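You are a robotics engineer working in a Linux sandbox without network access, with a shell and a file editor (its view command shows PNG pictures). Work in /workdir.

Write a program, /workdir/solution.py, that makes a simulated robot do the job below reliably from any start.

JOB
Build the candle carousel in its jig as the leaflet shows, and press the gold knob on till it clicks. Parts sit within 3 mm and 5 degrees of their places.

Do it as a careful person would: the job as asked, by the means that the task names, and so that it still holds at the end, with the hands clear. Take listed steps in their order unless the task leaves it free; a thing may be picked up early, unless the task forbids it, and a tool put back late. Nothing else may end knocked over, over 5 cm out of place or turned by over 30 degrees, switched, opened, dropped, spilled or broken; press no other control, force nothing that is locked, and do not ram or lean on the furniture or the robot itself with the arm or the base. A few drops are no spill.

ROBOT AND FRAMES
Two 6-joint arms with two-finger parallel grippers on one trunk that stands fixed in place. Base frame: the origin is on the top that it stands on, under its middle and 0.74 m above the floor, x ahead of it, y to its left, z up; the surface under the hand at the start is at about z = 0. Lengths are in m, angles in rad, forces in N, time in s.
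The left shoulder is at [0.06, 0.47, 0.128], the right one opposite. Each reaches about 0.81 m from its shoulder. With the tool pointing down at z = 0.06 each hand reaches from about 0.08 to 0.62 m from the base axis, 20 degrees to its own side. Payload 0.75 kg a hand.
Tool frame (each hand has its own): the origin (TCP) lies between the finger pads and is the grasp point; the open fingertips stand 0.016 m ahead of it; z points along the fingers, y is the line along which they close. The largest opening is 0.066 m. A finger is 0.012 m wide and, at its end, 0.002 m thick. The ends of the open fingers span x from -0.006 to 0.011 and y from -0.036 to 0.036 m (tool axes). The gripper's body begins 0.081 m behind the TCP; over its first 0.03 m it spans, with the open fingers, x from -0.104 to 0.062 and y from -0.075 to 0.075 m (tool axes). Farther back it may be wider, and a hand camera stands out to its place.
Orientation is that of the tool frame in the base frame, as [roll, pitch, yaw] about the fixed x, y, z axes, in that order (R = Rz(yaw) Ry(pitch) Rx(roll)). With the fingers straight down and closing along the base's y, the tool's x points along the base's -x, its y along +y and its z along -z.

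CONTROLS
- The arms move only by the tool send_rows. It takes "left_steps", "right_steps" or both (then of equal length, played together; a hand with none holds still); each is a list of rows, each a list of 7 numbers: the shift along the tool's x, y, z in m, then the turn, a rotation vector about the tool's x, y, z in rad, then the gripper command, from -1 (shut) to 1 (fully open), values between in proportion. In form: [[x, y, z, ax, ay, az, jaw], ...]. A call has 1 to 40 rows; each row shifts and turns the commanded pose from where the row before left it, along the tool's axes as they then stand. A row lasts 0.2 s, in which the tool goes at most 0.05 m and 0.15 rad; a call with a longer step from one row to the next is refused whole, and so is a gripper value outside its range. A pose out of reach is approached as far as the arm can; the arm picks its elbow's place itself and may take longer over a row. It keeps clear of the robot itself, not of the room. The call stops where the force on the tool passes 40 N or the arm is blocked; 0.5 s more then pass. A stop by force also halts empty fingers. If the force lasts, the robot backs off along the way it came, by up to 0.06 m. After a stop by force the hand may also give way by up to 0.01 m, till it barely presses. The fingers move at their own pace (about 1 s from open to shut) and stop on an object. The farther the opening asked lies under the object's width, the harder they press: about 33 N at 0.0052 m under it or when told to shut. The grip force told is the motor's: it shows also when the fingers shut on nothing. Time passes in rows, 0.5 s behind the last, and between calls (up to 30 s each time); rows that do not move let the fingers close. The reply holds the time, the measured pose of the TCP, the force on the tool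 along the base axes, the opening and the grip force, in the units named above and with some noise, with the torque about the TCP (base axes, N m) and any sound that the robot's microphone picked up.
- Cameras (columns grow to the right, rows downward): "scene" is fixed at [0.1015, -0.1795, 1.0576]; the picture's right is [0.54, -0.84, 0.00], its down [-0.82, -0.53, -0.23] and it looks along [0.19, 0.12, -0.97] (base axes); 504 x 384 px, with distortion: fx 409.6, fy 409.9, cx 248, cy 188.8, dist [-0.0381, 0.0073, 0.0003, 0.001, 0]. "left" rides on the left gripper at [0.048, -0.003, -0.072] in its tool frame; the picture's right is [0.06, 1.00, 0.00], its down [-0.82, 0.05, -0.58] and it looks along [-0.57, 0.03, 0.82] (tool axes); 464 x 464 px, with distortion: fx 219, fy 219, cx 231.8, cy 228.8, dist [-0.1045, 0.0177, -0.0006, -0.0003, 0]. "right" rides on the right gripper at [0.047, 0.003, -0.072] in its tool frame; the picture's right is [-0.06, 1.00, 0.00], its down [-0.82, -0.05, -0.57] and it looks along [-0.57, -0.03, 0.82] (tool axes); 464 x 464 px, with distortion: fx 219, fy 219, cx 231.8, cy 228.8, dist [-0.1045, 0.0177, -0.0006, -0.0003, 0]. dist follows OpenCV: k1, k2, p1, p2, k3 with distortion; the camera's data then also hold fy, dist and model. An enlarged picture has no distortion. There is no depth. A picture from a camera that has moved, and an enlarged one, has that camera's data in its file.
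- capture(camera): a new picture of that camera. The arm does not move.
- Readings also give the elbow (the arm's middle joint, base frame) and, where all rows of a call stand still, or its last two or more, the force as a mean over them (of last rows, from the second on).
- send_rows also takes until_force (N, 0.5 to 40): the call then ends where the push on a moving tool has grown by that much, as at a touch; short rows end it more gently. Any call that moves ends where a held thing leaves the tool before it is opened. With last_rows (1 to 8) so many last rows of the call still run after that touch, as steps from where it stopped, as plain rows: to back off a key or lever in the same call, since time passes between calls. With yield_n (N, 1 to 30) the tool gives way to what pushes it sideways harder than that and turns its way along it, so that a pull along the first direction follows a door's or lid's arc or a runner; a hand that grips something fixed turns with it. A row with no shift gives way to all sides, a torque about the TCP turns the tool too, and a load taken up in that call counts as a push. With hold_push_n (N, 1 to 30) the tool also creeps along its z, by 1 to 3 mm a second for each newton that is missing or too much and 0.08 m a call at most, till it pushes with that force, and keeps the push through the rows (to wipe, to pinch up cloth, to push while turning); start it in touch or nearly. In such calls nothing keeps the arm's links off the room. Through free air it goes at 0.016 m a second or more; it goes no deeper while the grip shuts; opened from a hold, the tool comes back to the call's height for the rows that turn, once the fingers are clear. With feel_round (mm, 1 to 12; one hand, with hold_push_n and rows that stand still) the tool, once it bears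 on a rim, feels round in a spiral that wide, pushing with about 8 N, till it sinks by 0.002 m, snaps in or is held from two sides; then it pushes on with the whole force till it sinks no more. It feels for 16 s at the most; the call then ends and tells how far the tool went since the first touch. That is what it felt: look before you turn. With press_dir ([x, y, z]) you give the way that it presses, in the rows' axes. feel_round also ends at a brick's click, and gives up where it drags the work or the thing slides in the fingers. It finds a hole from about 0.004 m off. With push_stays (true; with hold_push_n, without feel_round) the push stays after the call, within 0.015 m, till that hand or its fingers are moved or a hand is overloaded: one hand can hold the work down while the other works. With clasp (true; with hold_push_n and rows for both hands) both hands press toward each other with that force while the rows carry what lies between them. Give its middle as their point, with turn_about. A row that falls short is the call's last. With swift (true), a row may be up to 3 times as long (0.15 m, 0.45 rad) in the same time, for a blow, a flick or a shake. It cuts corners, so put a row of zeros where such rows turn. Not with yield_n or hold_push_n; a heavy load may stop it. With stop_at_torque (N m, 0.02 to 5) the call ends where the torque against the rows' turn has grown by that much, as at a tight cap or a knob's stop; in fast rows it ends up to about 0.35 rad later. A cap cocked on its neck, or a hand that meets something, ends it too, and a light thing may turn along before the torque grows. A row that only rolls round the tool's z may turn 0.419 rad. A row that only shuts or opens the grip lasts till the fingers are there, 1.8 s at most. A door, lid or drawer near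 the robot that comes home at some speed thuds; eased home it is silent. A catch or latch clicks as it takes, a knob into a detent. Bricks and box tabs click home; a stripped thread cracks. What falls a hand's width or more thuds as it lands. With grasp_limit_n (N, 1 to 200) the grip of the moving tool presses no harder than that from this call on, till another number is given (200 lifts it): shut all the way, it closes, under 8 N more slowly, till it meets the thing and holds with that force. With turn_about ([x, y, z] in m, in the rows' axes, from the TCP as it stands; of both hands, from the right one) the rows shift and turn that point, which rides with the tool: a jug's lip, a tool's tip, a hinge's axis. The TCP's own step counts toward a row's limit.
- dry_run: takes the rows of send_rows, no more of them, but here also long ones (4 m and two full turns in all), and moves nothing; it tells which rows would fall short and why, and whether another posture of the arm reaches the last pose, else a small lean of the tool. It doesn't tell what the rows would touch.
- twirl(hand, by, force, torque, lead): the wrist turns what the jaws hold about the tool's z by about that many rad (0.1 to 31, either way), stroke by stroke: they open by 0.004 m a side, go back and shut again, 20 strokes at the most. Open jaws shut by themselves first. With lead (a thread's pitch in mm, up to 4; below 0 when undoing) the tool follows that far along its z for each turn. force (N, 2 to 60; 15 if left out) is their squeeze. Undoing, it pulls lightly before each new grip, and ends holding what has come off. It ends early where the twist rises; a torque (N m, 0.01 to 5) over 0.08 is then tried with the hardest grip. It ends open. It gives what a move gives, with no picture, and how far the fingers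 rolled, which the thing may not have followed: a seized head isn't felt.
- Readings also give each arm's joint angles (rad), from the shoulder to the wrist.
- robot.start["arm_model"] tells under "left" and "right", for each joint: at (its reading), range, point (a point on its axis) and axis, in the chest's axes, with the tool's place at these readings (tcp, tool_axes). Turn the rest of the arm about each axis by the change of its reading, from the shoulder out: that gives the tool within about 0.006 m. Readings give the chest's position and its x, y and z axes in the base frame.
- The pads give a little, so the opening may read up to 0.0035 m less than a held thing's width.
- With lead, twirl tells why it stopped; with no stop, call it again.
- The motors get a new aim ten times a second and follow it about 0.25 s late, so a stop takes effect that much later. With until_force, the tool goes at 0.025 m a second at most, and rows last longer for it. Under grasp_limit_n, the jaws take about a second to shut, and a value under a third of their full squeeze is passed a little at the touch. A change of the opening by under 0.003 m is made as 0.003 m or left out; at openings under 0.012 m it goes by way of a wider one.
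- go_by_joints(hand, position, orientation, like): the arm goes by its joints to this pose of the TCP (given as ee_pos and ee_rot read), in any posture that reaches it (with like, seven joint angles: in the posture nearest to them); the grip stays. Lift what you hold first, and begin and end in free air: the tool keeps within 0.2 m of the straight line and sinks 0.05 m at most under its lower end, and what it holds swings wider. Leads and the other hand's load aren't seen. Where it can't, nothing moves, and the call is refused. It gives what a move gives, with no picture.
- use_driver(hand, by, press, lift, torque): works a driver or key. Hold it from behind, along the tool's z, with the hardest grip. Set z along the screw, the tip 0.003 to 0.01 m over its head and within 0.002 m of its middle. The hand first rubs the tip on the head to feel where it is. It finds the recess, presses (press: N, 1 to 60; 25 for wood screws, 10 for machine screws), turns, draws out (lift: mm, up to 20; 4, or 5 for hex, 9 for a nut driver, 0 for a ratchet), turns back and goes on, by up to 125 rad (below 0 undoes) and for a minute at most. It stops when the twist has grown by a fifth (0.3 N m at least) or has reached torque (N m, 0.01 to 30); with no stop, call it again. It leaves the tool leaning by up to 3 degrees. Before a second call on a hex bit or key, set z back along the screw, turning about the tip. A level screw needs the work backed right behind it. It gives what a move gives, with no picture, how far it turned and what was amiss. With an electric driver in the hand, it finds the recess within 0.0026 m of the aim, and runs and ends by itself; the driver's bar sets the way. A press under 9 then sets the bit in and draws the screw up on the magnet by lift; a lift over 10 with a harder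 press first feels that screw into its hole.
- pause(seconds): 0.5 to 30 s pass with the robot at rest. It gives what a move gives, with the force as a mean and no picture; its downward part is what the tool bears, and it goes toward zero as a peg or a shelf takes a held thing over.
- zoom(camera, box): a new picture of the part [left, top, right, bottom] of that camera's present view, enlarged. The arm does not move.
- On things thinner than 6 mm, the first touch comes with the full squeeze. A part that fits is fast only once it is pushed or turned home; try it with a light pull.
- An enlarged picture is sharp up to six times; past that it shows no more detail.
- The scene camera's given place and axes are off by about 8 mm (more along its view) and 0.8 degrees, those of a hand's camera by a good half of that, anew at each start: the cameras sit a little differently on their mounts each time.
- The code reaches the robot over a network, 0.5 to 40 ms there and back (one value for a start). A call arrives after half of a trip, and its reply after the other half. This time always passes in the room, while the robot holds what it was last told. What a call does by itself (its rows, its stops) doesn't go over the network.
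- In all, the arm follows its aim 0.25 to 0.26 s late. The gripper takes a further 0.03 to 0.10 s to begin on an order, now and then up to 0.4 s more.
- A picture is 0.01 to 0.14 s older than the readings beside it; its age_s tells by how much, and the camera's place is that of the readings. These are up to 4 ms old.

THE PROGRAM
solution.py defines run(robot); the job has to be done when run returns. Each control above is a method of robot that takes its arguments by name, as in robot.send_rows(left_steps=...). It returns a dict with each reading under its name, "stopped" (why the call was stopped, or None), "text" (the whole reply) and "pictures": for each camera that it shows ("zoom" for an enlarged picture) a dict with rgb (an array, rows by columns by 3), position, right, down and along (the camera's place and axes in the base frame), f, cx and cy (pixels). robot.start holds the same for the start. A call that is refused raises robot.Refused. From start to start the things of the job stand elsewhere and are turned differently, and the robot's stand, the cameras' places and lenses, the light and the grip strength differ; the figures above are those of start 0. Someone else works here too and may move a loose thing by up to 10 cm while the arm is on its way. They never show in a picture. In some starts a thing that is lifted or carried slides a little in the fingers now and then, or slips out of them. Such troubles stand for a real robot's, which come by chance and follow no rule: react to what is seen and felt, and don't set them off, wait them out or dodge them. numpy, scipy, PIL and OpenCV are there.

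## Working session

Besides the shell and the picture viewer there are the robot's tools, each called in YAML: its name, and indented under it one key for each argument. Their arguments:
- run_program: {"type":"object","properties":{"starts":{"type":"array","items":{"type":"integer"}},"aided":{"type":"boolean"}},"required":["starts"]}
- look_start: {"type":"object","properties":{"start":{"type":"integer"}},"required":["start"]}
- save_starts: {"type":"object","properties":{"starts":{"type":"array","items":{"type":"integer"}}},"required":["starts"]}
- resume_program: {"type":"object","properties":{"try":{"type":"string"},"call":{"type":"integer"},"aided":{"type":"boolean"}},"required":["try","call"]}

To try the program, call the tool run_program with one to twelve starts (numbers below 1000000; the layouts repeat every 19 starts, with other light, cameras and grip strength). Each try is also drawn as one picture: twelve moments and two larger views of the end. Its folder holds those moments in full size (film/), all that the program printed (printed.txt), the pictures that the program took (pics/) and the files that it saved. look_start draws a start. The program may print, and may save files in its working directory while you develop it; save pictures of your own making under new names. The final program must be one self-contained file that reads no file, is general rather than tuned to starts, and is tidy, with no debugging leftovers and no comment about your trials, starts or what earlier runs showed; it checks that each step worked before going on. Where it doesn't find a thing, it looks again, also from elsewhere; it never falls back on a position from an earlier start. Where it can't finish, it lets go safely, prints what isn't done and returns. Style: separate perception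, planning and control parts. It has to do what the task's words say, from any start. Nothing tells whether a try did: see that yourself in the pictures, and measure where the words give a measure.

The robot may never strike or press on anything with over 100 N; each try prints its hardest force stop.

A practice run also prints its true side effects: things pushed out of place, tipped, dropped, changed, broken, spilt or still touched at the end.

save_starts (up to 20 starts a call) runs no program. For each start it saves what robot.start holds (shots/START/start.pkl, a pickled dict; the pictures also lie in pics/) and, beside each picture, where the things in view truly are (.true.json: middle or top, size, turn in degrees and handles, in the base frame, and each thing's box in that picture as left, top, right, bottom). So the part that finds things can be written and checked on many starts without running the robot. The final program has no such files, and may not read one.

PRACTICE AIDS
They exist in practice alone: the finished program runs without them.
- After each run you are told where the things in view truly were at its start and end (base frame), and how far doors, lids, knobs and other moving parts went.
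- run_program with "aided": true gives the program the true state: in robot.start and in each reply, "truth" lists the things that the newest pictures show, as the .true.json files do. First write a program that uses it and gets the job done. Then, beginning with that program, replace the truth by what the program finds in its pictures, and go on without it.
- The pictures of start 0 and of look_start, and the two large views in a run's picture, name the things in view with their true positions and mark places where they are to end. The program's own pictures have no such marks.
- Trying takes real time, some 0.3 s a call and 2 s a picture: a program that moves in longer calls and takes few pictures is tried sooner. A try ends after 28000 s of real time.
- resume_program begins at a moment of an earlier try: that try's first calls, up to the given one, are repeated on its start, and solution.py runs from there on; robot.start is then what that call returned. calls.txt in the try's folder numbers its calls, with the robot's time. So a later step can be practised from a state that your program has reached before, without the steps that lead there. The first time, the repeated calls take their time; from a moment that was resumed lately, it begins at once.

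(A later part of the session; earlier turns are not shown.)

```bash
cd /workdir; cat src/g_hand.py src/h_bench.py
```

```text
# ======================================================================================
# Control
# ======================================================================================

FULL_OPENING = 66 * MM
COMPLIANCE = np.array([3, 2.85, 3.2, 6, 7, 7]) * 1e-3    # of the joints, in rad for a N m


class Trouble(Exception):
    """A step didn't go as meant."""


def pose_in(reply, side):
    return frame(Rotation.from_euler("xyz", reply[side + "_ee_rot"]).as_matrix(), reply[side + "_ee_pos"])


def lens_in(picture):
    axes = np.c_[picture["right"], picture["down"], picture["along"]]
    return frame(Rotation.from_matrix(axes).as_matrix(), picture["position"])


class Link:
    """The robot, with its latest readings."""

    def __init__(self, robot):
        self.robot, self.reply, self.heard = robot, robot.start, ""

    def call(self, name, **arguments):
        try:
            reply = getattr(self.robot, name)(**arguments)
        except self.robot.Refused as refusal:
            raise Trouble(f"{name} was refused: {refusal}") from refusal
        self.heard += str(reply.get("heard") or "")
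        if "left_ee_pos" in reply:
            self.reply = reply
        return reply

    def snapped(self):
        return "snap" in self.heard or "click" in self.heard

    def picture(self, camera, box=None):
        reply = self.call("capture", camera=camera) if box is None else self.call("zoom", camera=camera, box=box)
        return next(iter(reply["pictures"].values()))


class Hand:
    """Moves one arm by its joint angles. A joint hangs off its command by its load and trails
    it by its friction; both are allowed for, and what is left over is learnt on the way."""

    def __init__(self, link, side):
        self.link, self.side = link, side
        self.as_read = Arm(side)
        self.arm = Arm(side, inverse(pose_in(link.reply, side)) @ lens_in(link.reply["pictures"][side]))
        self.aim, self.aim_known = pose_in(link.reply, side), False
        self.asked_opening = FULL_OPENING
        self.learnt = np.zeros((2, 6))
        self.held, self.in_hand = None, None

    @property
    def joints(self):
        return self.as_read.joints(pose_in(self.link.reply, self.side))

    @property
    def command(self):
        return self.as_read.joints(self.aim)

    @property
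    def tool(self):
        return self.arm.tool(self.joints)

    @property
    def opening(self):
        return self.link.reply[self.side + "_grip_width"]

    @property
    def force(self):
        return np.array(self.link.reply[self.side + "_ft_force"])

    @property
    def empty(self):
        return self.opening < 1.5 * MM

    def play(self, joints, way):
        """By how much the joints' readings lie above their commands when they go that way (+1, -1, 0)."""
        torque = weight_torques(joints)
        friction = np.array([3.3, 3.5, 8.5, 3.5, 4, 3]) + np.abs(torque) * (0, 1.7, 0, 0, 0, 0)
        usual = torque * COMPLIANCE - way * friction * 1e-3
        return usual + self.learnt[0] + way * self.learnt[1]

    def send(self, commands, **options):
        """Plays commanded joint angles, one set a row. The robot takes rows to 0.1 mm and
        1 mrad, so each row makes up for what the one before lost."""
        rows = []
        for pose in self.as_read.tool(np.array(commands)):
            twist = twist_between(self.aim, pose)
            for left in range(int(max(norm(twist[:3]) / 0.048, norm(twist[3:]) / 0.145)) + 1, 0, -1):
                step = twist_between(frame(), inverse(self.aim) @ pose) / left
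                shift, spin = step[:3].round(4), step[3:].round(3)
                self.aim = self.aim @ frame(turn(spin), shift)
                rows.append(np.r_[shift, spin, min(2 * self.asked_opening / FULL_OPENING - 1, 1)].tolist())
        for start in range(0, len(rows), 40):
            reply = self.link.call("send_rows", **{self.side + "_steps": rows[start:start + 40]}, **options)
            if reply["stopped"]:
                self.aim, self.aim_known = self.as_read.tool(self.joints - self.play(self.joints, 0)), False
                raise Trouble(f"the {self.side} arm was stopped: {reply['stopped']}")

    def follow(self, path, learn=False):
        """Goes through joint angles, one set a row."""
        path = np.vstack([self.joints, path])
        ways = np.clip(np.diff(path, axis=0) / 0.0003, -1, 1)
        self.send(path[1:] - self.play(path[1:], ways))
        if learn:
            sure = (np.abs(ways[-1]) == 1) & (ways[-1] * (path[-1] - path[max(-4, -len(path))]) > 0.006)
            self.learnt += 0.15 * sure * np.clip(self.joints - path[-1], -0.008, 0.008) * (np.ones(6), ways[-1])

    def travel(self, corners):
        """Goes along a path in joint space, slowing down at each corner."""
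        path = []
        for start, end in zip(corners, corners[1:]):
            tools = self.arm.tool(np.linspace(start, end, 21))
            twists = twist_between(tools[:-1], tools[1:])
            count = int(20 * max(norm(twists[:, :3]).max() / 0.028, norm(twists[:, 3:]).max() / 0.095)) + 3
            pace = np.minimum(np.minimum(np.arange(count) + 0.7, np.arange(count)[::-1] + 0.4), 1.8)
            path += list(start + np.outer(pace.cumsum() / pace.sum(), end - start))
        self.follow(path, learn=True)

    def line(self, goal, step=0.01, learn=False):
        path = self.arm.straight(self.tool, goal, step)
        if slack(path).min() < -0.12:
            raise Trouble(f"the {self.side} arm doesn't reach")
        self.follow(path, learn)

    def relax(self):
        """Takes the load off the joints, so that friction alone holds them where they are."""
        self.send([self.joints - self.play(self.joints, 0)])

    def jump(self, joints):
        """Goes by the robot's own joint motion, which also makes the commanded pose known."""
        pose = self.as_read.tool(joints - self.play(joints, 0))
        place, angles = pose[:3, 3].round(4), Rotation.from_matrix(pose[:3, :3]).as_euler("xyz").round(3)
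        self.link.call("go_by_joints", hand=self.side, position=place.tolist(), orientation=angles.tolist(),
                       like=list(self.link.reply[self.side + "_joint angles"]))
        self.aim, self.aim_known = frame(Rotation.from_euler("xyz", angles).as_matrix(), place), True

    def renew_aim(self):
        """Over many rows the robot's commanded pose creeps off the one kept here; this sets it anew, in free air."""
        with contextlib.suppress(Trouble):
            self.jump(self.joints)

    def grip(self, opening):
        self.asked_opening = opening
        self.send([self.command])

    def view(self, lens, around=None, radius=None):
        """A picture; if a place is given, an enlarged one that shows the radius around it."""
        box = None
        if around is not None:
            wide = View(self.link.robot.start["pictures"][self.side], lens)
            middle, depth = wide.project(around)
            half = np.clip(radius / max(depth, 0.02) * wide.focal[0], wide.size[0] / 12 + 1, wide.size[0] / 2 - 1)
            middle = np.clip(middle, half, wide.size - half)
            box = [int(value) for value in np.r_[middle - half, middle + half]]
        return View(self.link.picture(self.side, box), lens, [self.fingers()])

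    def holds(self):
        """Whether the hand still has what it took; the fingers are given time to shut on nothing."""
        if self.held:
            with contextlib.suppress(Trouble):
                self.grip(0.0)
                self.send([self.command] * 3)
            if self.empty:
                self.held = None
        return self.held is not None

    def shows(self, joints, points):
        """For postures and points: whether the camera has the point in sight, clear of the open fingers."""
        view, tools = View(self.link.robot.start["pictures"][self.side], Body([], self.arm.mount)), self.arm.tool(joints)
        hidden = grown(painted(view, [Body(fingers(FULL_OPENING / MM) + PALM, frame())]) >= 0, 4)
        pixels, depth = view.project((points - tools[:, None, :3, 3]) @ tools[:, :3, :3])
        return view.inside(pixels, 25) & (depth > 0) & (sample(hidden.astype(np.float32), pixels) == 0)

    def lens(self):
        return Body([], self.arm.lens(self.joints))

    def fingers(self):
        return Body(fingers(round(self.opening / MM * 4) / 4), self.tool)

    def bodies(self):
        """What the arm hides from other cameras."""
        fore, tool = self.arm.links(self.joints)
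        return [self.fingers(), Body(PALM, tool), Body([FOREARM_BLOCK], fore)]

    def bulk(self, opening=None):
        """The hand with what it holds, in the tool frame."""
        pieces = [(hand_bulk(round((opening or self.opening) / MM)), np.eye(4))]
        return Bulk.of(pieces + ([(self.held.kind.load, self.in_hand)] if self.held else []))


class Approach:
    """Brings a tool to goals along one direction. After the same run-up every joint trails its
    command alike, so what one run missed by is made up for in the next."""

    def __init__(self, hand, goal, run_up):
        self.hand, self.along, end = hand, unit(run_up), hand.arm.joints(goal)
        back = hand.arm.joints(shifted(goal, run_up)) - end
        self.way = np.where(back > 0, -1, 1)
        self.back = -self.way * np.maximum(np.abs(back), 0.005)
        self.trail, self.runs, self.unloaded, self.beyond = hand.play(end, self.way), 0, hand.force, 0.0

    def run(self, goal):
        """Goes to the start of the run-up, and from there to the goal; tells whether it got there."""
        hand, end, self.beyond = self.hand, self.hand.arm.joints(goal), 0.0
        if slack(end) < -0.15:
            raise Trouble(f"the {hand.side} arm doesn't reach")
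        lead = hand.arm.straight(hand.tool, hand.arm.tool(end + self.back), 8 * MM)
        lead -= self.trail + hand.play(end, -self.way) - hand.play(end, self.way)
        hand.send([*lead, lead[-1], *(end + np.outer(np.linspace(1, 0, 6), self.back) - self.trail)])
        if self.runs and self.short_of(goal) > 3.5 * MM and self.load() > 4:
            return False
        self.runs, self.unloaded = self.runs + 1, hand.force
        self.trail += (hand.joints - hand.command - self.trail) * max(1 / self.runs, 0.5)
        return True

    def short_of(self, goal):
        return (self.hand.tool[:3, 3] - goal[:3, 3]) @ self.along

    def load(self):
        """How much harder than at the end of the last free run the tool is pushed back."""
        return (self.hand.force - self.unloaded) @ self.along

    def go_on(self, goal):
        """Goes farther the same way, a stretch at a time, till the tool is at the goal or meets something."""
        hand = self.hand
        path = hand.arm.straight(*(shifted(pose, -self.beyond * self.along) for pose in (hand.tool, goal)), 2.5 * MM)
        for first in range(0, len(path), 4):
            hand.send(path[first:first + 4] - self.trail)
            if self.load() > 6 and self.short_of(hand.arm.tool(path[first:first + 4][-1])) > self.beyond + 1.5 * MM:
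                return
        for _ in range(3):
            if self.short_of(goal) < 0.6 * MM or self.load() > 3.5:
                break
            self.beyond = min(self.beyond + min(self.short_of(goal), 2.5 * MM), 7.5 * MM)
            hand.send([hand.arm.joints(shifted(goal, -self.beyond * self.along)) - self.trail] * 2)

    def push(self, goal, newtons):
        """Strains the joints so that they push that much harder, and steers the pads back
        toward the line that runs through the goal."""
        hand, pad = self.hand, apply(self.hand.tool, PAD)
        aside = apply(goal, PAD) - pad
        aside -= (aside @ self.along) * self.along
        step = newtons * COMPLIANCE * (-self.along @ hand.arm.slopes(hand.joints, pad))
        step += hand.arm.joints(shifted(hand.tool, 0.7 * aside / max(norm(aside) / (2 * MM), 1))) - hand.joints
        hand.send(hand.command + np.outer((0.5, 1, 1), step))

    def miss(self, goal, points):
        """How far, across the approach, points of the tool frame are from where the goal has them."""
        return norm(np.cross(apply(self.hand.tool, points) - apply(goal, points), self.along)).max()

    def settle(self, goal, points, tolerance, tries=5):
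        """Repeats the run till the points are near enough; stops if the way is barred or the grip changes."""
        opening = self.hand.opening
        for _ in range(tries):
            if not self.run(goal) or abs(self.hand.opening - opening) > MM or self.miss(goal, points) < tolerance:
                break
# ======================================================================================
# The bench: what stands where, and how the hands get about and look at it
# ======================================================================================

LENS_DOUBT = doubt(1.2, 0.3)
MIDDLE = np.array([0.33, 0.0, 0.0])
BASE_CORNERS = np.array([(x, y, BASE_TOP) for x, y in CUP_PLACES]) * MM


class Bench:
    def __init__(self, robot):
        self.link = Link(robot)
        self.hands = [Hand(self.link, side) for side in SHOULDERS]
        self.calibration = Calibration({hand.side: hand.arm for hand in self.hands})
        self.base, self.things, self.calibrated, self.surveyed = None, [Part(FAR_END, frame())], False, False
        self.bare = np.zeros(table_grid(PITCH).shape[:2], bool)    # where the table is known to be bare

    def other(self, hand):
        return self.hands[hand is self.hands[0]]

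    def all(self, kind):
        return [thing for thing in self.things if thing.kind is kind]

    def seated(self, kind):
        return [part for part in self.all(kind) if part.seat]

    def parts(self):
        return [thing for thing in self.things if thing.kind in KIT]

    def loose(self, kind):
        return [part for part in self.all(kind) if not part.seat]

    def strays(self):
        """The loose parts that can't wait for their turn: those on the base and those that room was made for."""
        onto = inverse(self.base.pose)
        strays = [part for part in self.parts()
                  if not part.seat and (part.hemmed_in or np.abs(apply(onto, part.marks)[:, :2]).max(1).min() < 0.09)]
        return sorted(strays, key=lambda part: -part.middle[2])

    def bears(self, part):
        return any(part in other.seat.carriers for other in self.parts() if other.seat)

    def without(self, things):
        """The bench as it would be with those things gone."""
        bench = copy.copy(self)
        bench.things = [thing for thing in self.things if thing not in things]
        return bench

    def reseat(self):
        """Lets the snowmen follow the turntable, which spins freely."""
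        for part in self.seated(SNOWMAN):
            part.pose = part.seat.pose_for(SNOWMAN, part.pose)

    def fixtures(self):
        """The room taken up by what doesn't move."""
        return Bulk.of([(POLE, frame()), *((TURRET, hand.arm.root) for hand in self.hands),
                        *((thing.kind.bulk, thing.pose) for thing in self.all(LEAFLET))])

    def room(self, hand, bulk=None, without=(), other_arm=True):
        """The room for one hand, among all things but those left out."""
        other = self.other(hand)
        pieces = [(BOUNDS, frame()), (POLE, frame()), (TURRET, other.arm.root)]
        pieces += [(thing.kind.bulk, thing.pose) for thing in self.things if thing not in (*without, hand.held)]
        if other_arm:
            fore, tool = other.arm.links(other.joints)
            pieces += [(other.bulk(), tool), (FOREARM_BULK, fore)]
        tall = not self.surveyed or any(part is not hand.held for part in self.loose(TURNTABLE))
        return Room(hand.arm, bulk or hand.bulk(), Bulk.of(pieces), 0.205 if tall else 0.085)

    def route(self, hand, joints):
        """A clear path for a hand as things stand; or None."""
        if not hand.aim_known:
            hand.jump(hand.joints)
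        room = self.room(hand)
        alone = self.room(hand, other_arm=False).gaps(joints[None])[0, 0]
        return room.route(hand.joints, joints) if room.gaps(joints[None])[0, 0] >= min(alone, 0.03) else None

    def go(self, hand, joints):
        """Takes a hand to a posture by a clear path; the other hand makes way if it has to."""
        if norm((joints - hand.joints) * LEVERS) < 0.01:
            return
        corners, other = self.route(hand, joints), self.other(hand)
        if corners is None and norm((other.joints - other.arm.parked()) * LEVERS) > 0.03:
            self.park(other)
            corners = self.route(hand, joints)
        if corners is None:
            raise Trouble(f"no clear way for the {hand.side} arm")
        hand.travel(corners)

    def park(self, hand):
        if norm((hand.joints - hand.arm.parked()) * LEVERS) > 0.03:
            corners = self.route(hand, hand.arm.parked())
            if corners is None:
                raise Trouble(f"no clear way back for the {hand.side} arm")
            hand.travel(corners)

    def view(self, hand, lens, around=None, radius=None):
        view = hand.view(lens, around, radius)
        view.riders += self.other(hand).bodies()
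        return view

    def viewpoints(self, hand, target, distances, slopes, merit, gap=0.025):
        """Clear postures for a look at the target, those with the most merit first."""
        joints = viewpoints(hand.arm, target, distances, slopes)
        room = self.room(hand, other_arm=self.other(hand).held is not None)
        joints = joints[(room.gaps(joints) > (gap, room.floor - 0.02)).all(1)]
        return joints[np.argsort(-merit(joints))] if len(joints) else joints

    def visibility(self, hand, joints, points):
        """For postures and points: whether the hand's camera shows the point with nothing known in the way."""
        scene = [thing for thing in self.things if not any(thing is each.held for each in self.hands)]
        if self.other(hand).held:
            scene += self.other(hand).bodies()
        seen, eyes = hand.shows(joints, points), hand.arm.lens(joints)[:, :3, 3]
        for point, column in zip(points, seen.T):
            if column.any():
                column[column] = cast(scene, point, unit(eyes[column] - point))[0] > norm(eyes[column] - point)
        return seen

    def clearing(self):
        """For the table's grid: how far around each place the table is bare."""
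        return cv2.distanceTransform(self.bare.astype(np.uint8), cv2.DIST_L2, 5) * np.float32(PITCH)

    def vacate(self, part):
        """Notes that a part has left its place, which is bare now unless a rack or a rest stands there."""
        if part.kind not in (CANDLE, PILLAR, BAR):
            self.bare |= norm((table_grid(PITCH) - part.middle)[..., :2]) < part.kind.radius + 0.02

    def free_spots(self, kind, lean, margin=8 * MM):
        """Places with room for a part that leans so, and with a margin of bare table; those between the arms first."""
        places = np.c_[DICE.uniform(0.14, 0.52, 900), DICE.uniform(-0.4, 0.4, 900), np.zeros(900)]
        poses = frames(about(2, DICE.uniform(-np.pi, np.pi, 900)), places) @ kind.tipped(lean)
        poses = poses[gaps(kind.load, poses, self.room(self.hands[0], other_arm=False).with_turret)[:, 0] > 0.025]
        outline = kind.load.balls[:, :3] @ np.swapaxes(poses[:, :3, :3], 1, 2) + poses[:, None, :3, 3]
        poses = poses[sample(self.clearing(), (outline[..., :2] - np.min(TABLE, 1)) / PITCH).min(1) >= margin]
        return [Spot(pose) for pose in poses[np.argsort(norm(poses[:, :3, 3] - (0.25, 0, 0)))]]

    def wake(self):
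        """Lifts the hands from wherever they stand and parks them."""
        for hand in self.hands:
            inward = unit((SHOULDERS[hand.side] - hand.tool[:3, 3]) * (1, 1, 0))
            hand.send(hand.arm.straight(hand.tool, shifted(hand.tool, 0.07 * (UP + inward)), 0.02))
            hand.jump(hand.arm.parked())

    def meet_base(self, hand):
        """Looks for the base with a hand whose errors aren't known yet."""
        self.calibration.base_sights[hand.side] = []
        aims = [MIDDLE + (0, y, 0) for y in (0, -0.25, 0.25)] + [MIDDLE - (0.15, 0, 0)] * 2
        for aim in [self.base.point(0)] + aims if self.base else aims:
            for _ in range(4):
                self.go(hand, self.fresh_viewpoint(hand, aim, (0.33, 0.45), (45, 75)))
                view = self.view(hand, hand.lens())
                if (aim := green_patch(view)) is None:
                    break
                base = fit_base(view, aim)
                if base.support > 0.55 and hand.shows(hand.joints[None], apply(base.pose, BASE_CORNERS)).all():
                    if self.base is None:
                        self.base = Part(BASE, base.pose)
                        self.things.append(self.base)
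                        self.calibration.place = np.r_[base.pose[:2, 3], yaw_of(base.pose)]
                    apart = yaw_of(self.base.pose) - yaw_of(base.pose)
                    base.pose = base.pose @ standing(0, 0, 0, apart - wrap(apart, np.pi / 2))
                    return self.learn(hand, view.lens, base)
        raise Trouble("the base wasn't found")

    def fresh_viewpoint(self, hand, target, distances, slopes):
        """A viewpoint for a base at the target, in a posture unlike those that it was seen from."""
        known = np.array([sight[0] for sight in self.calibration.base_sights[hand.side]] + [hand.joints])

        def merit(joints):
            novelty = norm((joints[:, None] - known) * (1, 1, 1, 0.8, 1, 0.5)).min(1)
            return (np.minimum(novelty, 0.9) - 3 * norm(hand.arm.tool(joints)[:, :3, 3] - target)
                    + 0.8 * hand.shows(joints, target + 1.3 * BASE_CORNERS).mean(1))

        for more in (0, 0.15, 0.3):
            for joints in self.viewpoints(hand, target, (distances[0], distances[1] + more),
                                          (slopes[0] - 60 * more, slopes[1]), merit):
                return joints
        raise Trouble(f"the {hand.side} hand finds no viewpoint")

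    def learn(self, hand, lens, base):
        self.calibration.saw_base(hand.side, hand.joints, lens, base.pose)
        self.calibration.solve()
        self.base.pose = self.calibration.base

    def study_fingers(self, hand, wide):
        """Finds how the camera sits on the hand from where it shows the fingertips."""
        grip, lens = hand.fingers(), hand.lens()
        wide.lens, wide.riders = lens, []
        doubts = {lens: doubt(6, 0.6)}
        fit([wide], [grip], doubts, (24, 18, 12, 8, 5), [grip])
        close = hand.view(lens, apply(grip.pose, (0, 0, 0.008)), hand.opening / 2 + 0.02)
        close.riders = []
        fit([wide, close], [grip], doubts, (6, 4, 3, 2), [grip])
        if grip.support > 0.55:
            self.calibration.saw_fingers(hand.side, lens, grip.pose)

    def study_base(self, hand):
        """Looks at the base from a new posture. Tells how much better it would fit the pictures
        turned by a quarter, which moves only the holes for the pillars."""
        self.go(hand, self.fresh_viewpoint(hand, self.base.point(0), (0.28, 0.42), (35, 88)))
        lens = hand.lens()
        views = [self.view(hand, lens)]
        fit(views, self.things, {lens: doubt(8, 2)}, (16, 10, 6, 4), [self.base])
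        views.append(self.view(hand, lens, self.base.point(0.02), 0.125))
        fit(views, self.things, {lens: doubt(8, 2)}, (5, 3, 2, 2), [self.base])
        poses = [self.base.pose @ standing(0, 0, 0, yaw) for yaw in (0, np.pi / 2)]
        as_is, turned = (likelihoods(views, Part(BASE, pose), pose[None], [], 1.0, most=2000)[0] for pose in poses)
        if self.base.support > 0.55:
            self.learn(hand, lens, self.base)
        elif len(self.calibration.base_sights[hand.side]) < 3:
            self.meet_base(hand)
            return 0.0
        if len(self.calibration.finger_sights[hand.side]) < 3:
            self.study_fingers(hand, views[0])
        return turned - as_is

    def calibrate(self):
        """Has each hand look at the base, and at its own fingers, in several postures."""
        for_turning = 0.0
        self.wake()
        for hand in self.hands:
            self.meet_base(hand)
            for opening in (0.066, 0.02, 0.04) * 6:
                hand.asked_opening = opening if len(self.calibration.finger_sights[hand.side]) < 3 else FULL_OPENING
                for_turning += self.study_base(hand)
                if len(self.calibration.base_sights[hand.side]) >= 7:
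                    break
            else:
                raise Trouble(f"the {hand.side} hand's camera doesn't show the base well")
            hand.asked_opening = FULL_OPENING
            self.park(hand)
        self.calibration.solve()
        self.base.pose = self.calibration.base @ standing(0, 0, 0, np.pi / 2 * (for_turning > 0))
        self.calibrated = True
```

```bash
cd /workdir; cat src/i_scout.py src/k_job.py
```

```text
# ======================================================================================
# The bench: taking stock of the parts
# ======================================================================================

TILES = [(0, 0, 0.5, 0.5), (0.5, 0, 1, 0.5), (0.25, 0.25, 0.75, 0.75)]    # of a hand's picture, where no finger is


class Stocktaking:
    """Brings the bench's list of things into line with pictures of the table."""

    def __init__(self, bench, wide, close):
        self.bench, self.wide, self.close = bench, wide, close
        self.colours = [Colours(view) for view in wide]

    def take(self):
        """Known parts are checked first. The others are looked for in the seats that are being
        filled, standing, lying, and at last in any attitude."""
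        bench = self.bench
        bench.bare = sum(each.through(each.bare, table_grid(PITCH))[0] for each in self.colours) > 0.7
        self.account([bench.base])
        if self.find_fixture(LEAFLET, self.wide, 3, SEEN):
            bench.things = bench.without(bench.all(FAR_END)).things
        for turntable in bench.seated(TURNTABLE):
            self.find_spin(turntable)
        for part in bench.parts():
            self.check(part)
        self.account(bench.all(LEAFLET) + [part for part in bench.parts() if part.credit > SURE])
        for kind in self.short():
            self.search(kind, self.likely(kind, [0], kind.levels))
        self.add_racks()
        self.account(bench.all(RACK))
        self.find_fixture(REST, self.close, 10, 0.68)
        self.account(bench.all(REST))
        if (step := next_step(bench)) and step[0] in self.short():
            self.search(step[0], [raised(seat.pose, seat.mouth * share) for share in (0, 0.5, 1) for seat in step[1]])
        for kind in self.short():
            self.search(kind, self.likely(kind, np.unique(np.abs(kind.lying + np.array([-11, 0, 11]) * DEG)), (0, 0.008, 0.016)))
        for kind in self.short():
            leans = np.arange(0, 130 if kind.lying else 25, 12) * DEG
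            self.search(kind, self.likely(kind, leans, np.arange(0, 50, 8) * MM))
        self.claim_seats()

    def short(self):
        """The kinds of which too few have been found for sure."""
        return [kind for kind in KIT if sum(part.credit > SURE for part in self.bench.all(kind)) < kind.count]

    def account(self, things):
        for each in self.colours:
            each.explain(things)

    def likely(self, kind, leans, levels):
        """The poses that the colours speak for most; those near the base count for more."""
        poses, scores = sightings(self.colours, kind, attitudes_of(kind, leans, levels), self.bench.fixtures())
        scores -= 0.4 * norm(poses[:, :3, 3] - self.bench.base.point(0))
        return [poses[k] for k in itertools.islice(peaks(kind, poses, scores, 0.02), 100)]

    def find_fixture(self, kind, views, tries, least):
        """Looks for a thing that stays where it is, unless it is known; tells whether it is now."""
        bench = self.bench
        if not bench.all(kind):
            found = [examine(views, kind, pose, bench.things, 12 * MM) for pose in self.likely(kind, [0], [0])[:tries]]
            bench.things += sorted((each for each in found if each.support > least), key=lambda each: -each.support)[:1]
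        return bool(bench.all(kind))

    def find_spin(self, turntable):
        """The turntable spins freely, and the snowmen with it."""
        bench, before = self.bench, turntable.pose
        views = nearest(self.close, turntable)[:8]

        def spun(yaw):
            turntable.pose = before @ standing(0, 0, 0, yaw)
            bench.reseat()
            return sum(likelihoods(views, part, part.pose[None], setting(part, bench.things), 2.0)[0]
                       for part in [turntable, *bench.seated(SNOWMAN)])

        rough = max(np.arange(-60, 60, 6) * DEG, key=spun)
        spun(max(rough + np.arange(-4, 5, 2) * DEG, key=spun))

    def check(self, part):
        """Looks for a known part where it was. A seated one may be hard to see and has the benefit of the doubt."""
        bench = self.bench
        seen = examine(self.close, part.kind, part.pose, [thing for thing in bench.things if thing is not part], 5 * MM)
        bears = bench.bears(part)
        if not part.seat or (seen.support > WELL_SEEN and not part.seat.holds(seen, lax=2) and not bears):
            part.pose, part.seat = seen.pose, None
        part.support = seen.support + (0.25 if part.seat else 0)
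        if part.support < SEEN and (seen.showing > 30 and not bears or not part.seat) or self.sunk(part):
            bench.things.remove(part)

    def sunk(self, part):
        """Whether a part that seems to have fallen over would lie within the base or a rack."""
        solid = Bulk.of([(thing.kind.bulk, thing.pose) for thing in self.bench.all(BASE) + self.bench.all(RACK)])
        return part.fallen and depth_outside(solid.planes, part.marks).min() < 0

    def search(self, kind, poses):
        """Examines the poses till the kind's count is made up, and keeps the parts that are best borne out."""
        bench = self.bench
        fresh = (guess for guess in map(functools.partial(Part, kind), poses)
                 if not any(part.support > SURE and part.overlaps(guess) for part in bench.all(kind)))
        for number, guess in enumerate(itertools.islice(fresh, kind.count + 12)):
            if number > 2 and kind not in self.short():
                break
            others = [thing for thing in bench.things if thing.kind not in KIT or not thing.overlaps(guess)]
            part = examine(self.close, kind, guess.pose, others, 12 * MM)
            if kind in (CANDLE, PILLAR) and part.fallen and part.support > 0.7 * SEEN:
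                end_for_end = examine(self.close, kind, part.pose @ frame(about(1, np.pi), 2 * kind.centre), others, 4 * MM)
                part = max(part, end_for_end, key=lambda part: part.support)
            rivals = [other for other in bench.parts() if other.overlaps(part)]
            if (part.support > SEEN and not self.sunk(part)
                    and all(other.credit < (SEEN if other.seat else part.credit) for other in rivals)):
                bench.things = [thing for thing in bench.things if thing not in rivals] + [part]
        for part in sorted(bench.all(kind), key=lambda part: -part.credit)[kind.count:]:
            bench.things.remove(part)
        self.account([part for part in bench.all(kind) if part.credit > SURE])

    def add_racks(self):
        """Candles and pillars come in racks, which run from each to its neighbour."""
        bench = self.bench
        for kind in (CANDLE, PILLAR):
            feet = [part.point(0) for part in bench.loose(kind) if part.upright]
            for foot in feet if len(feet) > 1 else ():
                along = sorted(np.array(feet) - foot, key=norm)[1]
                if norm(along) < 0.075 and all(norm(rack.point(0) - foot) > 0.02 for rack in bench.all(RACK)):
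                    bench.things.append(Part(RACK, standing(*foot[:2], 0, np.arctan2(along[1], along[0]))))

    def claim_seats(self):
        """Counts a part as seated that is seen to be so; but for the knob, whose snap has to be heard."""
        while (step := next_step(self.bench)) and step[0] is not KNOB:
            for part, seat in itertools.product(self.bench.loose(step[0]), step[1]):
                if part.support > SURE and seat.holds(part):
                    part.pose, part.seat = seat.pose_for(part.kind, part.pose), seat
                    break
            else:
                return


class Scout:
    """Looks the table over with the hands' cameras and finds where every part is."""

    def __init__(self, bench):
        self.bench, self.wide, self.close = bench, [], []

    def plan_round(self, count, wanted):
        """Postures for each hand that, together, show the wanted places from several sides."""
        bench, hands, postures, seen, ways = self.bench, [], [], [], []
        for hand in bench.hands:
            hand.asked_opening = FULL_OPENING
            joints = np.vstack([bench.viewpoints(hand, wanted, (0.28, 0.48), (45, 90), slack) for _ in range(5)])
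            rays = wanted - hand.arm.lens(joints)[:, None, :3, 3]
            hands, postures = hands + [hand] * len(joints), postures + list(joints)
            seen.append(hand.shows(joints, wanted) * np.clip((SIGHT - 0.05 - norm(rays)) / 0.15, 0, 1))
            ways.append(unit(rays))
        seen, ways, chosen = np.vstack(seen), np.vstack(ways), []
        gains = seen / np.sqrt(seen.sum(0) + 5) / (1 + (norm(wanted - bench.base.point(0)) / 0.45) ** 6)
        for _ in range(count):
            chosen.append(gains.sum(1).argmax())
            gains *= 1 - seen[chosen[-1]] * (0.6 + 0.4 * np.exp(-(norm(ways - ways[chosen[-1]]) / 0.4) ** 2))
        return {hand: [postures[k] for k in chosen if hands[k] is hand] for hand in bench.hands}

    def plan_review(self, hand):
        """Two postures, far apart, that show the carousel from the side."""
        joints = self.bench.viewpoints(hand, self.bench.base.point(0.08), (0.26, 0.36), (20, 36), slack)[:12]
        return list(joints[np.argsort(hand.arm.lens(joints)[:, 0, 3])[[0, -1]]]) if len(joints) else []

    def look_round(self, count):
        """Takes whole and enlarged pictures of what is built, and of what isn't yet known to be bare table."""
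        bench = self.bench
        wanted = table_grid(PITCH)[::11, 11:-33:11][bench.clearing()[::11, 11:-33:11] < 0.03]
        wanted = np.vstack([wanted + 0.005 * UP, wanted + 0.1 * UP])
        wanted = wanted[depth_outside(bench.fixtures().planes, wanted) > 0.02]
        for hand, postures in self.plan_round(count, wanted).items():
            postures += self.plan_review(hand) if bench.seated(TURNTABLE) else []
            while postures:
                corners = bench.route(hand, postures.pop(norm((postures - hand.joints) * LEVERS).argmin()))
                if corners is not None:
                    hand.travel(corners)
                    self.wide.append(view := bench.view(hand, hand.lens()))
                    boxes = (np.array(TILES) * np.tile(view.size, 2)).astype(int).tolist()
                    self.close += [View(bench.link.picture(hand.side, box), view.lens, view.riders) for box in boxes]
            bench.park(hand)

    def survey(self):
        """Finds every part anew, and looks from more places while one is missing or in doubt."""
        bench, self.wide, self.close = self.bench, [], []
        bench.surveyed, bench.bare = False, np.zeros_like(bench.bare)
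        for count in (10, 6, 6) if next_step(bench) else (0, 10, 6):
            self.look_round(count)
            stock = Stocktaking(bench, self.wide, self.close)
            stock.take()
            if not stock.short():
                break
        bench.surveyed = all(len(bench.all(kind)) == kind.count for kind in KIT)
# ======================================================================================
# Assembly: the whole job
# ======================================================================================

MOST_ROUNDS = 25      # of taking stock and building on
MOST_MISHAPS = 6      # with no headway between them
MOST_DETOURS = 10     # moves in a row that make no headway


class Job:
    def __init__(self, robot):
        self.bench = Bench(robot)
        self.scout, self.fitter = Scout(self.bench), Fitter(self.bench)
        self.mishaps, self.most_seated, self.seat = 0, 0, None

    def options(self, kind, seats):
        """What could be done next, best first. The margins are made narrower only where there is no other way."""
        planners = [Planner(self.bench, gap, beside, whim=0.3 * self.mishaps) for gap, beside in
                    ((LEAST_GAP, ENTRY_SLACK), (2 * MM, 6 * MM), (0.5 * MM, 4 * MM), (-1.5 * MM, 3 * MM))]
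        for stray in self.bench.strays():
            if stray.kind is not kind:
                yield from (planner.set_aside(stray) for planner in planners)
                yield planners[2].make_room(stray)
        yield from (planner.move(kind, seats) for planner in planners)
        yield from map(planners[2].make_room, self.bench.loose(kind))

    def plan(self, kind, seats):
        for move in filter(None, self.options(kind, seats)):
            return move
        raise Trouble(f"no hand can take a {kind.name} to its place")

    def build(self):
        """Fills the seats in the leaflet's order, after moving aside what would get hemmed in."""
        for kind in (KNOB, FAN, BAR) if self.mishaps < 3 else ():
            if move := Planner(self.bench, whim=0.3 * self.mishaps).move_aside(kind):
                self.make(move)
        detours = 0
        while step := next_step(self.bench):
            self.make(self.plan(*step))
            seated, detours = sum(len(self.bench.seated(kind)) for kind in KIT), detours + 1
            if seated > self.most_seated:
                self.mishaps, self.most_seated, detours = 0, seated, 0
            if detours >= MOST_DETOURS:
                raise Trouble(f"no headway is made with the {step[0].name}")

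    def make(self, move):
        self.seat = move.seat
        self.fitter.make(move)

    def clear_hands(self):
        for hand in sorted(self.bench.hands, key=lambda hand: hand.held is None):
            with contextlib.suppress(Trouble):
                self.fitter.clear(hand, self.seat)
        for hand in self.bench.hands * 2:
            with contextlib.suppress(Trouble):
                hand.asked_opening = hand.opening
                self.bench.park(hand)

    def work(self):
        """Each round takes stock and builds on from there, so the last one checks the finished carousel."""
        bench = self.bench
        for _ in range(MOST_ROUNDS):
            try:
                if not bench.calibrated:
                    bench.calibrate()
                self.scout.survey()
                if not next_step(bench):
                    return
                self.build()
            except (Trouble, ValueError, IndexError) as trouble:
                print(f"Mishap: {trouble}.")
                self.mishaps += 1
            self.clear_hands()
            if self.mishaps >= MOST_MISHAPS:
                return

    def report(self):
        missing = [f"{kind.count - len(self.bench.seated(kind))} x {kind.name}"
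                   for kind in KIT if len(self.bench.seated(kind)) < kind.count]
        print("Not done, still to fit: " + ", ".join(missing) if missing else "The carousel is built and its knob pressed on.")


def run(robot):
    job = Job(robot)
    job.work()
    job.report()
```

```bash
cd /workdir; cat src/j_fit.py
```

```text
# ======================================================================================
# Assembly: watching a part closely
# ======================================================================================

IN_HAND = doubt(4, (0.6, 3, 0.6))    # in the tool's axes: a held part can turn only about the pads
SET_DOWN = doubt(3, (3, 3, 5))
SEATED = {TURNTABLE: doubt((0.4, 0.4, 0.3), (0.3, 0.3, 5)), PILLAR: doubt(0.3, 0.15)}


def squared(kind, in_hand):
    """A part's pose in the tool frame, set midway between the pads with its sides flat against them."""
    across, pad = in_hand[1, :3], apply(inverse(in_hand), PAD)
    flat = unit(across * ((0, 1, 0) if kind is BAR else (1, 1, 0)))
    rot = in_hand[:3, :3] @ swing(flat, across)
    return frame(rot, PAD - rot @ (pad - (pad @ flat) * flat))


def slips(part, tool, most):
    """Poses that a held part takes if it slides down between the pads, by columns, and turns about them, by rows."""
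    pad, down = apply(tool, PAD), -UP if part.fallen else -part.pose[:3, 2]
    drops = np.arange(-4 * MM, part.heights[1] - pad[2] + 9 * MM, MM)
    turns = turn(np.outer(np.arange(-most, most + DEG, 1.5 * DEG), tool[:3, 1]))
    return frames(turns[:, None], pad) @ frames(part.pose[:3, :3], part.point(0) - pad + np.outer(drops, down))


def blocks(poses):
    """Cuts a table of poses into groups of similar ones; each comes with its middle one."""
    for rows in np.array_split(poses, len(poses) // 8 + 1):
        for block in np.array_split(rows, rows.shape[1] // 20 + 1, axis=1):
            yield block[len(block) // 2, block.shape[1] // 2], block.reshape(-1, 4, 4)


class Glance:
    """Pictures of one part from one hand or both. At a seat, the cameras' places and what
    carries the seat are fitted along with the part."""

    def __init__(self, bench, part, hands, seat):
        self.bench, self.part, kind = bench, part, part.kind
        lenses = {hand: hand.lens() for hand in hands if hand}
        self.wide, self.close = [bench.view(hand, lens) for hand, lens in lenses.items()], []
        sights = [(foot + 5 * MM * UP, min(kind.radius, 0.02 if kind is BAR else 0.03) + 0.02) for foot in kind.feet]
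        for hand, lens in lenses.items():
            whole = [(kind.centre, kind.size)] if kind.height > 0.05 and hand is not hands[0] else []
            self.close += [bench.view(hand, lens, apply(part.pose, point), radius) for point, radius in sights + whole]
        self.doubts, self.expected, self.anchors = {}, {}, []
        if seat:
            self.anchors = [bench.base]
            for lens in lenses.values():
                self.doubts[lens], self.expected[lens] = LENS_DOUBT, lens.pose
            for carrier in bench.seated(TURNTABLE) + bench.seated(PILLAR):
                if carrier in seat.carriers or (kind is BAR and carrier.kind is TURNTABLE):
                    self.doubts[carrier] = SEATED[carrier.kind]
                    self.expected[carrier] = carrier.seat.pose_for(carrier.kind, carrier.pose)

    def likeliest(self, groups, count):
        """The poses, out of groups of similar ones, that the pictures speak for most."""
        part = self.part
        scene = [thing for thing in self.bench.things if thing is not part]
        scores = [likelihoods(self.wide, Part(part.kind, typical), poses, scene, 2.0, caution=40) for typical, poses in groups]
        poses = np.vstack([poses for _, poses in groups])
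        return [poses[k] for k in itertools.islice(peaks(part.kind, poses, np.concatenate(scores), 4 * MM), count)]

    def fit(self, starts, doubts, expect=lambda pose: pose, favour=0.0):
        """Fits the part from each of the starting poses, and keeps the best fit."""
        part, things, doubts = self.part, self.bench.things, {self.part: doubts, **self.doubts}

        def fitting():
            expected = {part: expect(part.pose), **self.expected}
            fit(self.wide, things, doubts, (10, 6, 4), self.anchors, expected)
            fit(self.wide + self.close, things, doubts, (6, 4, 3, 2), self.anchors, expected)

        best_fit(part, starts, doubts, fitting, favour)
        self.bench.reseat()


def apart(kind, one, other):
    """How far the ends of a part are from each other in two poses."""
    points = np.array([*kind.feet, kind.height * UP])
    return norm(apply(one, points) - apply(other, points)).max()


class Watcher:
    """Finds exactly where a part is before it is gripped, while it is held and once it is let go."""

    def __init__(self, bench):
        self.bench = bench

    def inspect(self, hand, part, reach):
        """Fits a loose part, which may be off by the reach, in the hand's pictures."""
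        bench, kind, lens, before = self.bench, part.kind, hand.lens(), Part(part.kind, part.pose)
        views = [bench.view(hand, lens), bench.view(hand, lens, part.middle, kind.size + reach)]
        scene = [thing for thing in bench.things if thing is not part]
        doubts = {part: lying_doubt(part) if part.fallen else resting_doubt(part)}

        def fitting():
            fit(views[:1], bench.things, doubts, (6, 4), expected={part: before.pose})
            fit(views, bench.things, doubts, (6, 4, 3, 2), expected={part: before.pose})

        best_fit(part, [best_place(views[1], kind, [before.pose], scene, reach)[0]], doubts, fitting)
        if part.support < WELL_SEEN:
            best_fit(part, [part.pose, before.pose], doubts, fitting)
        if not part.seen or norm(part.middle - before.middle) > reach + 8 * MM * (part.support > WELL_SEEN):
            part.pose = before.pose
            raise Trouble(f"the {kind.name} isn't where it was")

    def watch(self, hand, seat=None, helper=None):
        """Finds how the held part sits in the fingers, where it may have slid or turned."""
        part, kind = hand.held, hand.held.kind
        for _ in range(2):
            tool = hand.tool
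            before = part.pose = tool @ hand.in_hand
            glance, doubts = Glance(self.bench, part, [hand, helper], seat), firmness(IN_HAND, tool[:3, :3])
            if hand.empty:
                raise Trouble(f"the {kind.name} has slipped out")

            def expect(pose):
                return tool @ squared(kind, inverse(tool) @ pose)

            slid = glance.likeliest([(before, slips(part, tool, 12 * DEG).reshape(-1, 4, 4))], 1)
            glance.fit([before] + [pose for pose in slid if apart(kind, pose, before) > 3.5 * MM], doubts, expect)
            if part.support < WELL_SEEN:
                spins = np.arange(0, kind.period, 12 * DEG) if kind is TURNTABLE and not part.seen else [0]
                tables = [slips(Part(kind, before @ standing(0, 0, 0, spin)), tool, 99 * DEG) for spin in spins]
                slid = glance.likeliest([block for table in tables for block in blocks(table)], 3)
                glance.fit([part.pose] + slid, doubts, expect, favour=0.12 if part.fallen else 0.03)
            if part.seen:
                hand.in_hand = inverse(tool) @ part.pose
                if apart(kind, part.pose, before) < 8 * MM:
                    break
        if not part.seen:
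            part.pose = tool @ hand.in_hand
            raise Trouble(f"the {kind.name} can't be made out in the fingers")

    def confirm(self, part, hands, seat):
        """Checks that a part that has been let go is where it belongs."""
        glance, kind, before = Glance(self.bench, part, hands, seat), part.kind, part.pose
        risen = glance.likeliest([(before, raised(before, np.arange(-3, 15) * MM))], 1)
        glance.fit([before] + [pose for pose in risen if apart(kind, pose, before) > 3.5 * MM], SET_DOWN)
        if not (part.seen and seat.holds(part)):
            raise Trouble(f"the {kind.name} doesn't sit right")
        part.pose, part.seat = seat.pose_for(kind, part.pose), seat

    def post_helper(self, hand, seat):
        """Puts the other hand where its camera sees the seat's mouth from the side; None if it can't."""
        bench, helper, kind = self.bench, self.bench.other(hand), hand.held.kind
        target = apply(seat.pose, seat.gates[-1, 0] * UP)
        own = unit((hand.arm.lens(hand.joints)[:3, 3] - target)[:2])
        around = np.array([(9, 0, 5), (-9, 0, 5), (0, 9, 5), (0, -9, 5), (0, 0, 25), (0, 0, 45)]) * MM
        points = target + ((kind.feet @ seat.pose[:3, :3].T)[:, None] + around).reshape(-1, 3)

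        def merit(joints):
            eyes = helper.arm.lens(joints)[:, :3, 3]
            across = np.abs(unit((eyes - target)[:, :2]) @ (own[1], -own[0]))
            return (3 * bench.visibility(helper, joints, points).mean(1) + across - 5 * norm(eyes - target)
                    - unit(eyes - target)[:, 2] - 0.15 * norm((joints - helper.joints) * LEVERS))

        helper.asked_opening = FULL_OPENING
        for joints in bench.viewpoints(helper, target, (0.14, 0.4), (8, 45), merit, gap=0.04)[:3]:
            corners = bench.route(helper, joints)
            if corners is not None:
                helper.travel(corners)
                return helper
        return None


# ======================================================================================
# Assembly: taking one part to its seat
# ======================================================================================

RUN_UP = 14 * MM
HARDEST_PRESS = 30    # N


class Fitter:
    """Picks parts up and sets them into their seats, checking each move by eye."""

    def __init__(self, bench):
        self.bench, self.watcher = bench, Watcher(bench)
        self.planner = Planner(bench, least_gap=MM, least_slack=-0.1)

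    def make(self, move):
        """Carries out a move; if placing fails with the part still in hand, it is begun once more."""
        hand, part, seat = move.hand, move.part, move.seat
        self.grasp(hand, part, move.tool, move.opening)
        if not seat.engages(part):
            self.lift(hand, part.heights[0] + lift_of(part.kind))
        try:
            self.place(hand, seat)
        except Trouble:
            if not hand.holds():
                raise
            self.back_out(hand, seat)
            self.place(hand, seat)

    def grasp(self, hand, part, tool, opening):
        """Grips a loose part. The first look is from above its top, as it may have been moved."""
        bench, kind, planned, inspect = self.bench, part.kind, part.pose, self.watcher.inspect

        def goal():
            return part.aligned(planned) @ inverse(planned) @ tool

        hand.asked_opening = opening
        rise = max(part.heights[1] + 25 * MM - backed(tool, APPROACH)[2, 3], 25 * MM)
        bench.go(hand, hand.arm.joints(raised(backed(tool, APPROACH), rise)))
        hand.renew_aim()
        inspect(hand, part, 12 * MM)
        hand.line(backed(goal(), APPROACH))
        approach = Approach(hand, goal(), -RUN_UP * tool[:3, 2])
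        inspect(hand, part, 6 * MM)
        for _ in range(2):
            approach.run(backed(goal(), 18 * MM))
        inspect(hand, part, 4 * MM)
        for _ in range(4):
            arrived = approach.run(goal())
            miss = np.abs(apply(inverse(goal()) @ hand.tool, PAD) - PAD)
            if not arrived or (miss < np.array([1.5, 1.0, 1.5]) * MM).all():
                break
        if norm(miss) > 4 * MM:
            raise Trouble(f"the fingers don't get round the {kind.name}")
        hand.relax()
        hand.grip(0.0)
        if not kind.least_width - 3.5 * MM < hand.opening < kind.width + 1.5 * MM:
            hand.grip(opening)
            raise Trouble(f"the grip on the {kind.name} is wrong")
        hand.held, hand.in_hand = part, squared(kind, inverse(hand.tool) @ part.pose)
        part.seat, part.hemmed_in = None, False
        bench.vacate(part)

    def lift(self, hand, level):
        """Raises the held part straight up till it is seen to hang above the level, clear of all else."""
        part = hand.held
        for _ in range(5):
            tools = raised(hand.tool, max(level - part.heights[0], 0) + np.arange(16) * 8 * MM)
            joints = hand.arm.joints(tools)
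            clear = self.bench.room(hand, other_arm=False).gaps(joints)[:, 0]
            hand.line(tools[(np.minimum(clear, 6 * MM) - (slack(joints) < -0.1)).argmax()], 8 * MM)
            self.watcher.watch(hand)
            if part.heights[0] > level - 8 * MM:
                return
        raise Trouble(f"the {part.kind.name} doesn't come clear")

    def holding(self, hand, seat, height):
        """The tool pose that holds the part in line with its seat at a height over it."""
        return seat.pose_for(hand.held.kind, hand.tool @ hand.in_hand, height) @ inverse(hand.in_hand)

    def over(self, hand, seat):
        """The merit of the best way to seat the held part, and the tool pose in which it waits for that."""
        kind = hand.held.kind
        merit, tool = self.planner.placing(self.planner.room(hand, kind, EXIT_SLACK), kind, seat, inverse(hand.in_hand))
        return merit, raised(tool, seat.mouth + hover_of(kind))

    def carry(self, hand, seat):
        merit, tool = self.over(hand, seat)
        if merit == -np.inf:
            raise Trouble(f"the {hand.held.kind.name} can't be seated with this grip")
        self.bench.go(hand, hand.arm.joints(tool))
        hand.held.pose = hand.tool @ hand.in_hand

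    def place(self, hand, seat):
        """Carries the held part to its seat, lowers it in, lets go and checks that it sits."""
        part = hand.held
        if not seat.engages(part):
            self.carry(hand, seat)
        if isinstance(seat, Spot):
            self.watcher.watch(hand)
            self.set_down(hand, seat)
            self.watcher.inspect(hand, part, 20 * MM)
        else:
            helper = self.watcher.post_helper(hand, seat)
            self.lower(hand, seat, helper)
            self.release(hand)
            self.watcher.confirm(part, [hand, helper], seat)

    def set_down(self, hand, spot):
        """Lowers the held part onto the table and lets go."""
        part, approach = hand.held, Approach(hand, self.holding(hand, spot, spot.mouth), RUN_UP * UP)
        approach.run(self.holding(hand, spot, spot.mouth))
        approach.go_on(self.holding(hand, spot, -MM))
        pose = hand.tool @ hand.in_hand
        part.pose = shifted(spot.pose_for(part.kind, pose), (pose - spot.pose)[:3, 3] * (1, 1, 0))
        self.release(hand)

    def release(self, hand):
        """Opens the fingers as far as there is room for, and draws the hand back."""
        kind, slacks = hand.held.kind, np.linspace(EXIT_SLACK, ENTRY_SLACK + 2 * MM, 5)
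        joints = hand.arm.joints(backed(hand.tool, APPROACH * np.array([0, 0.3, 0.6, 1])))
        clear = [min(self.planner.room(hand, kind, beside).gaps(joints)[:, 0].min(), beside) for beside in slacks]
        hand.relax()
        hand.grip(kind.width + 2 * slacks[np.argmax(clear)])
        hand.held = None
        hand.line(backed(hand.tool, APPROACH), 6 * MM)

    def lower(self, hand, seat, helper):
        """Lines the part up just above each gate, lowers it through and pushes it home. What is
        done next depends on where the part is seen to be."""
        part, lined, stuck, misses = hand.held, None, False, 0
        self.watcher.watch(hand, seat, helper)
        approach = Approach(hand, self.holding(hand, seat, seat.mouth), RUN_UP * UP)
        while misses < 10:
            self.check_room(hand, seat)
            beside, height = seat.offset(part)
            ahead = [gate for gate in seat.gates if height > gate[0] - 1.5 * MM or beside > 4 * MM]
            if not ahead and not stuck:
                if self.push_home(hand, seat, helper, approach):
                    return
                stuck, misses = True, misses + 2
                continue
            gate, play = ahead[0] if ahead else seat.gates[-1]
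            above = self.holding(hand, seat, gate + 3 * MM)
            if lined == gate and beside < play * (1 + misses / 4):
                approach.go_on(self.holding(hand, seat, max(gate - 4 * MM, 0)))
                lined, misses = None, misses + (gate == seat.gates[-1, 0])
            elif approach.runs and lined is None and height > gate + 1.5 * MM and gate < seat.mouth:
                approach.go_on(above)
                lined = gate
            else:
                approach.settle(above, apply(hand.in_hand, part.kind.feet), 0.7 * play)
                lined, stuck, misses = gate, False, misses + (lined == gate)
            self.watcher.watch(hand, seat, helper)
        raise Trouble(f"the {part.kind.name} doesn't go in")

    def check_room(self, hand, seat):
        """A part that has slid or turned in the fingers may hang beside the seat, or leave the hand no room there."""
        part = hand.held
        astray = seat.offset(part)[0] > 12 * MM and part.heights[0] < seat.pose[2, 3] + seat.mouth
        joints = hand.arm.joints(np.array([self.holding(hand, seat, height) for height in (0, seat.mouth)]))
        if astray or self.planner.room(hand, part.kind, 0).gaps(joints).min() < -MM or slack(joints).min() < -0.15:
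            raise Trouble(f"the {part.kind.name} has shifted too far in the fingers")

    def push_home(self, hand, seat, helper, approach):
        """Lowers the part the rest of the way, and tells whether it got there."""
        part, self.bench.link.heard = hand.held, ""
        for _ in range(2):
            grip = hand.in_hand
            approach.go_on(self.holding(hand, seat, 0.0))
            self.watcher.watch(hand, seat, helper)
            if seat.offset(part)[1] < 1.2 * MM or apart(part.kind, grip, hand.in_hand) < 1.5 * MM:
                break
        if part.kind is KNOB:
            return self.press(hand, seat, helper, approach)
        for _ in range(2):
            if seat.offset(part)[1] < 1.2 * MM or approach.load() > 9:
                break
            approach.push(self.holding(hand, seat, 0.0), 3)
            self.watcher.watch(hand, seat, helper)
        return seat.offset(part)[1] < 1.5 * MM

    def press(self, hand, seat, helper, approach):
        """Presses the knob straight down, harder and harder, till it snaps on."""
        goal, link = self.holding(hand, seat, 0.0), self.bench.link
        for _ in range(25):
            if link.snapped() or approach.load() > HARDEST_PRESS:
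                break
            approach.push(goal, 2.5)
        pressed = approach.load() > HARDEST_PRESS
        hand.relax()
        self.watcher.watch(hand, seat, helper)
        return link.snapped() or (pressed and seat.offset(hand.held)[1] < MM)

    def back_out(self, hand, seat=None):
        """Takes the held part up and away from what it may be touching."""
        part = hand.held
        part.pose = hand.tool @ hand.in_hand
        near = seat and seat.offset(part)[0] < 0.03 + part.kind.radius
        self.lift(hand, max(seat.pose[2, 3] + seat.mouth + 0.02 if near else 0, part.heights[0] + 0.01))

    def put_away(self, hand):
        """Sets the held part down on the table and lets go; standing and well clear of all else, if that can be done."""
        kind = hand.held.kind
        for margin, lean in itertools.product((8 * MM, 0), (*kind.rests, lean_of(hand.tool @ hand.in_hand))):
            spots = self.bench.free_spots(kind, lean, margin)
            merits = {spot: self.over(hand, spot)[0] for spot in spots[::len(spots) // 30 + 1]}
            if max(merits.values(), default=-np.inf) > -np.inf:
                spot = max(merits, key=merits.get)
                self.carry(hand, spot)
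                return self.set_down(hand, spot)
        raise Trouble(f"there is no place to set the {kind.name} down")

    def withdraw(self, hand):
        """Takes an empty hand out from among things: back along its fingers or upward, whichever is clearer."""
        room, steps = self.bench.room(hand), np.arange(6) * 0.01
        ways = [hand.arm.joints(tools) for tools in (backed(hand.tool, steps), raised(hand.tool, steps))]
        clear = [room.gaps(way).min(1) - (slack(way) < -0.1) for way in ways]
        if clear[0][0] < 0.04:
            hand.follow(ways[np.argmax([each.min() + each.mean() for each in clear])][1:])

    def clear(self, hand, seat=None):
        """Frees a hand after a mishap: sets down what it still holds, and draws it back."""
        for step in (functools.partial(self.back_out, seat=seat), *[self.put_away] * 3, self.release):
            with contextlib.suppress(Trouble):
                if hand.holds():
                    step(hand)
        self.withdraw(hand)
```

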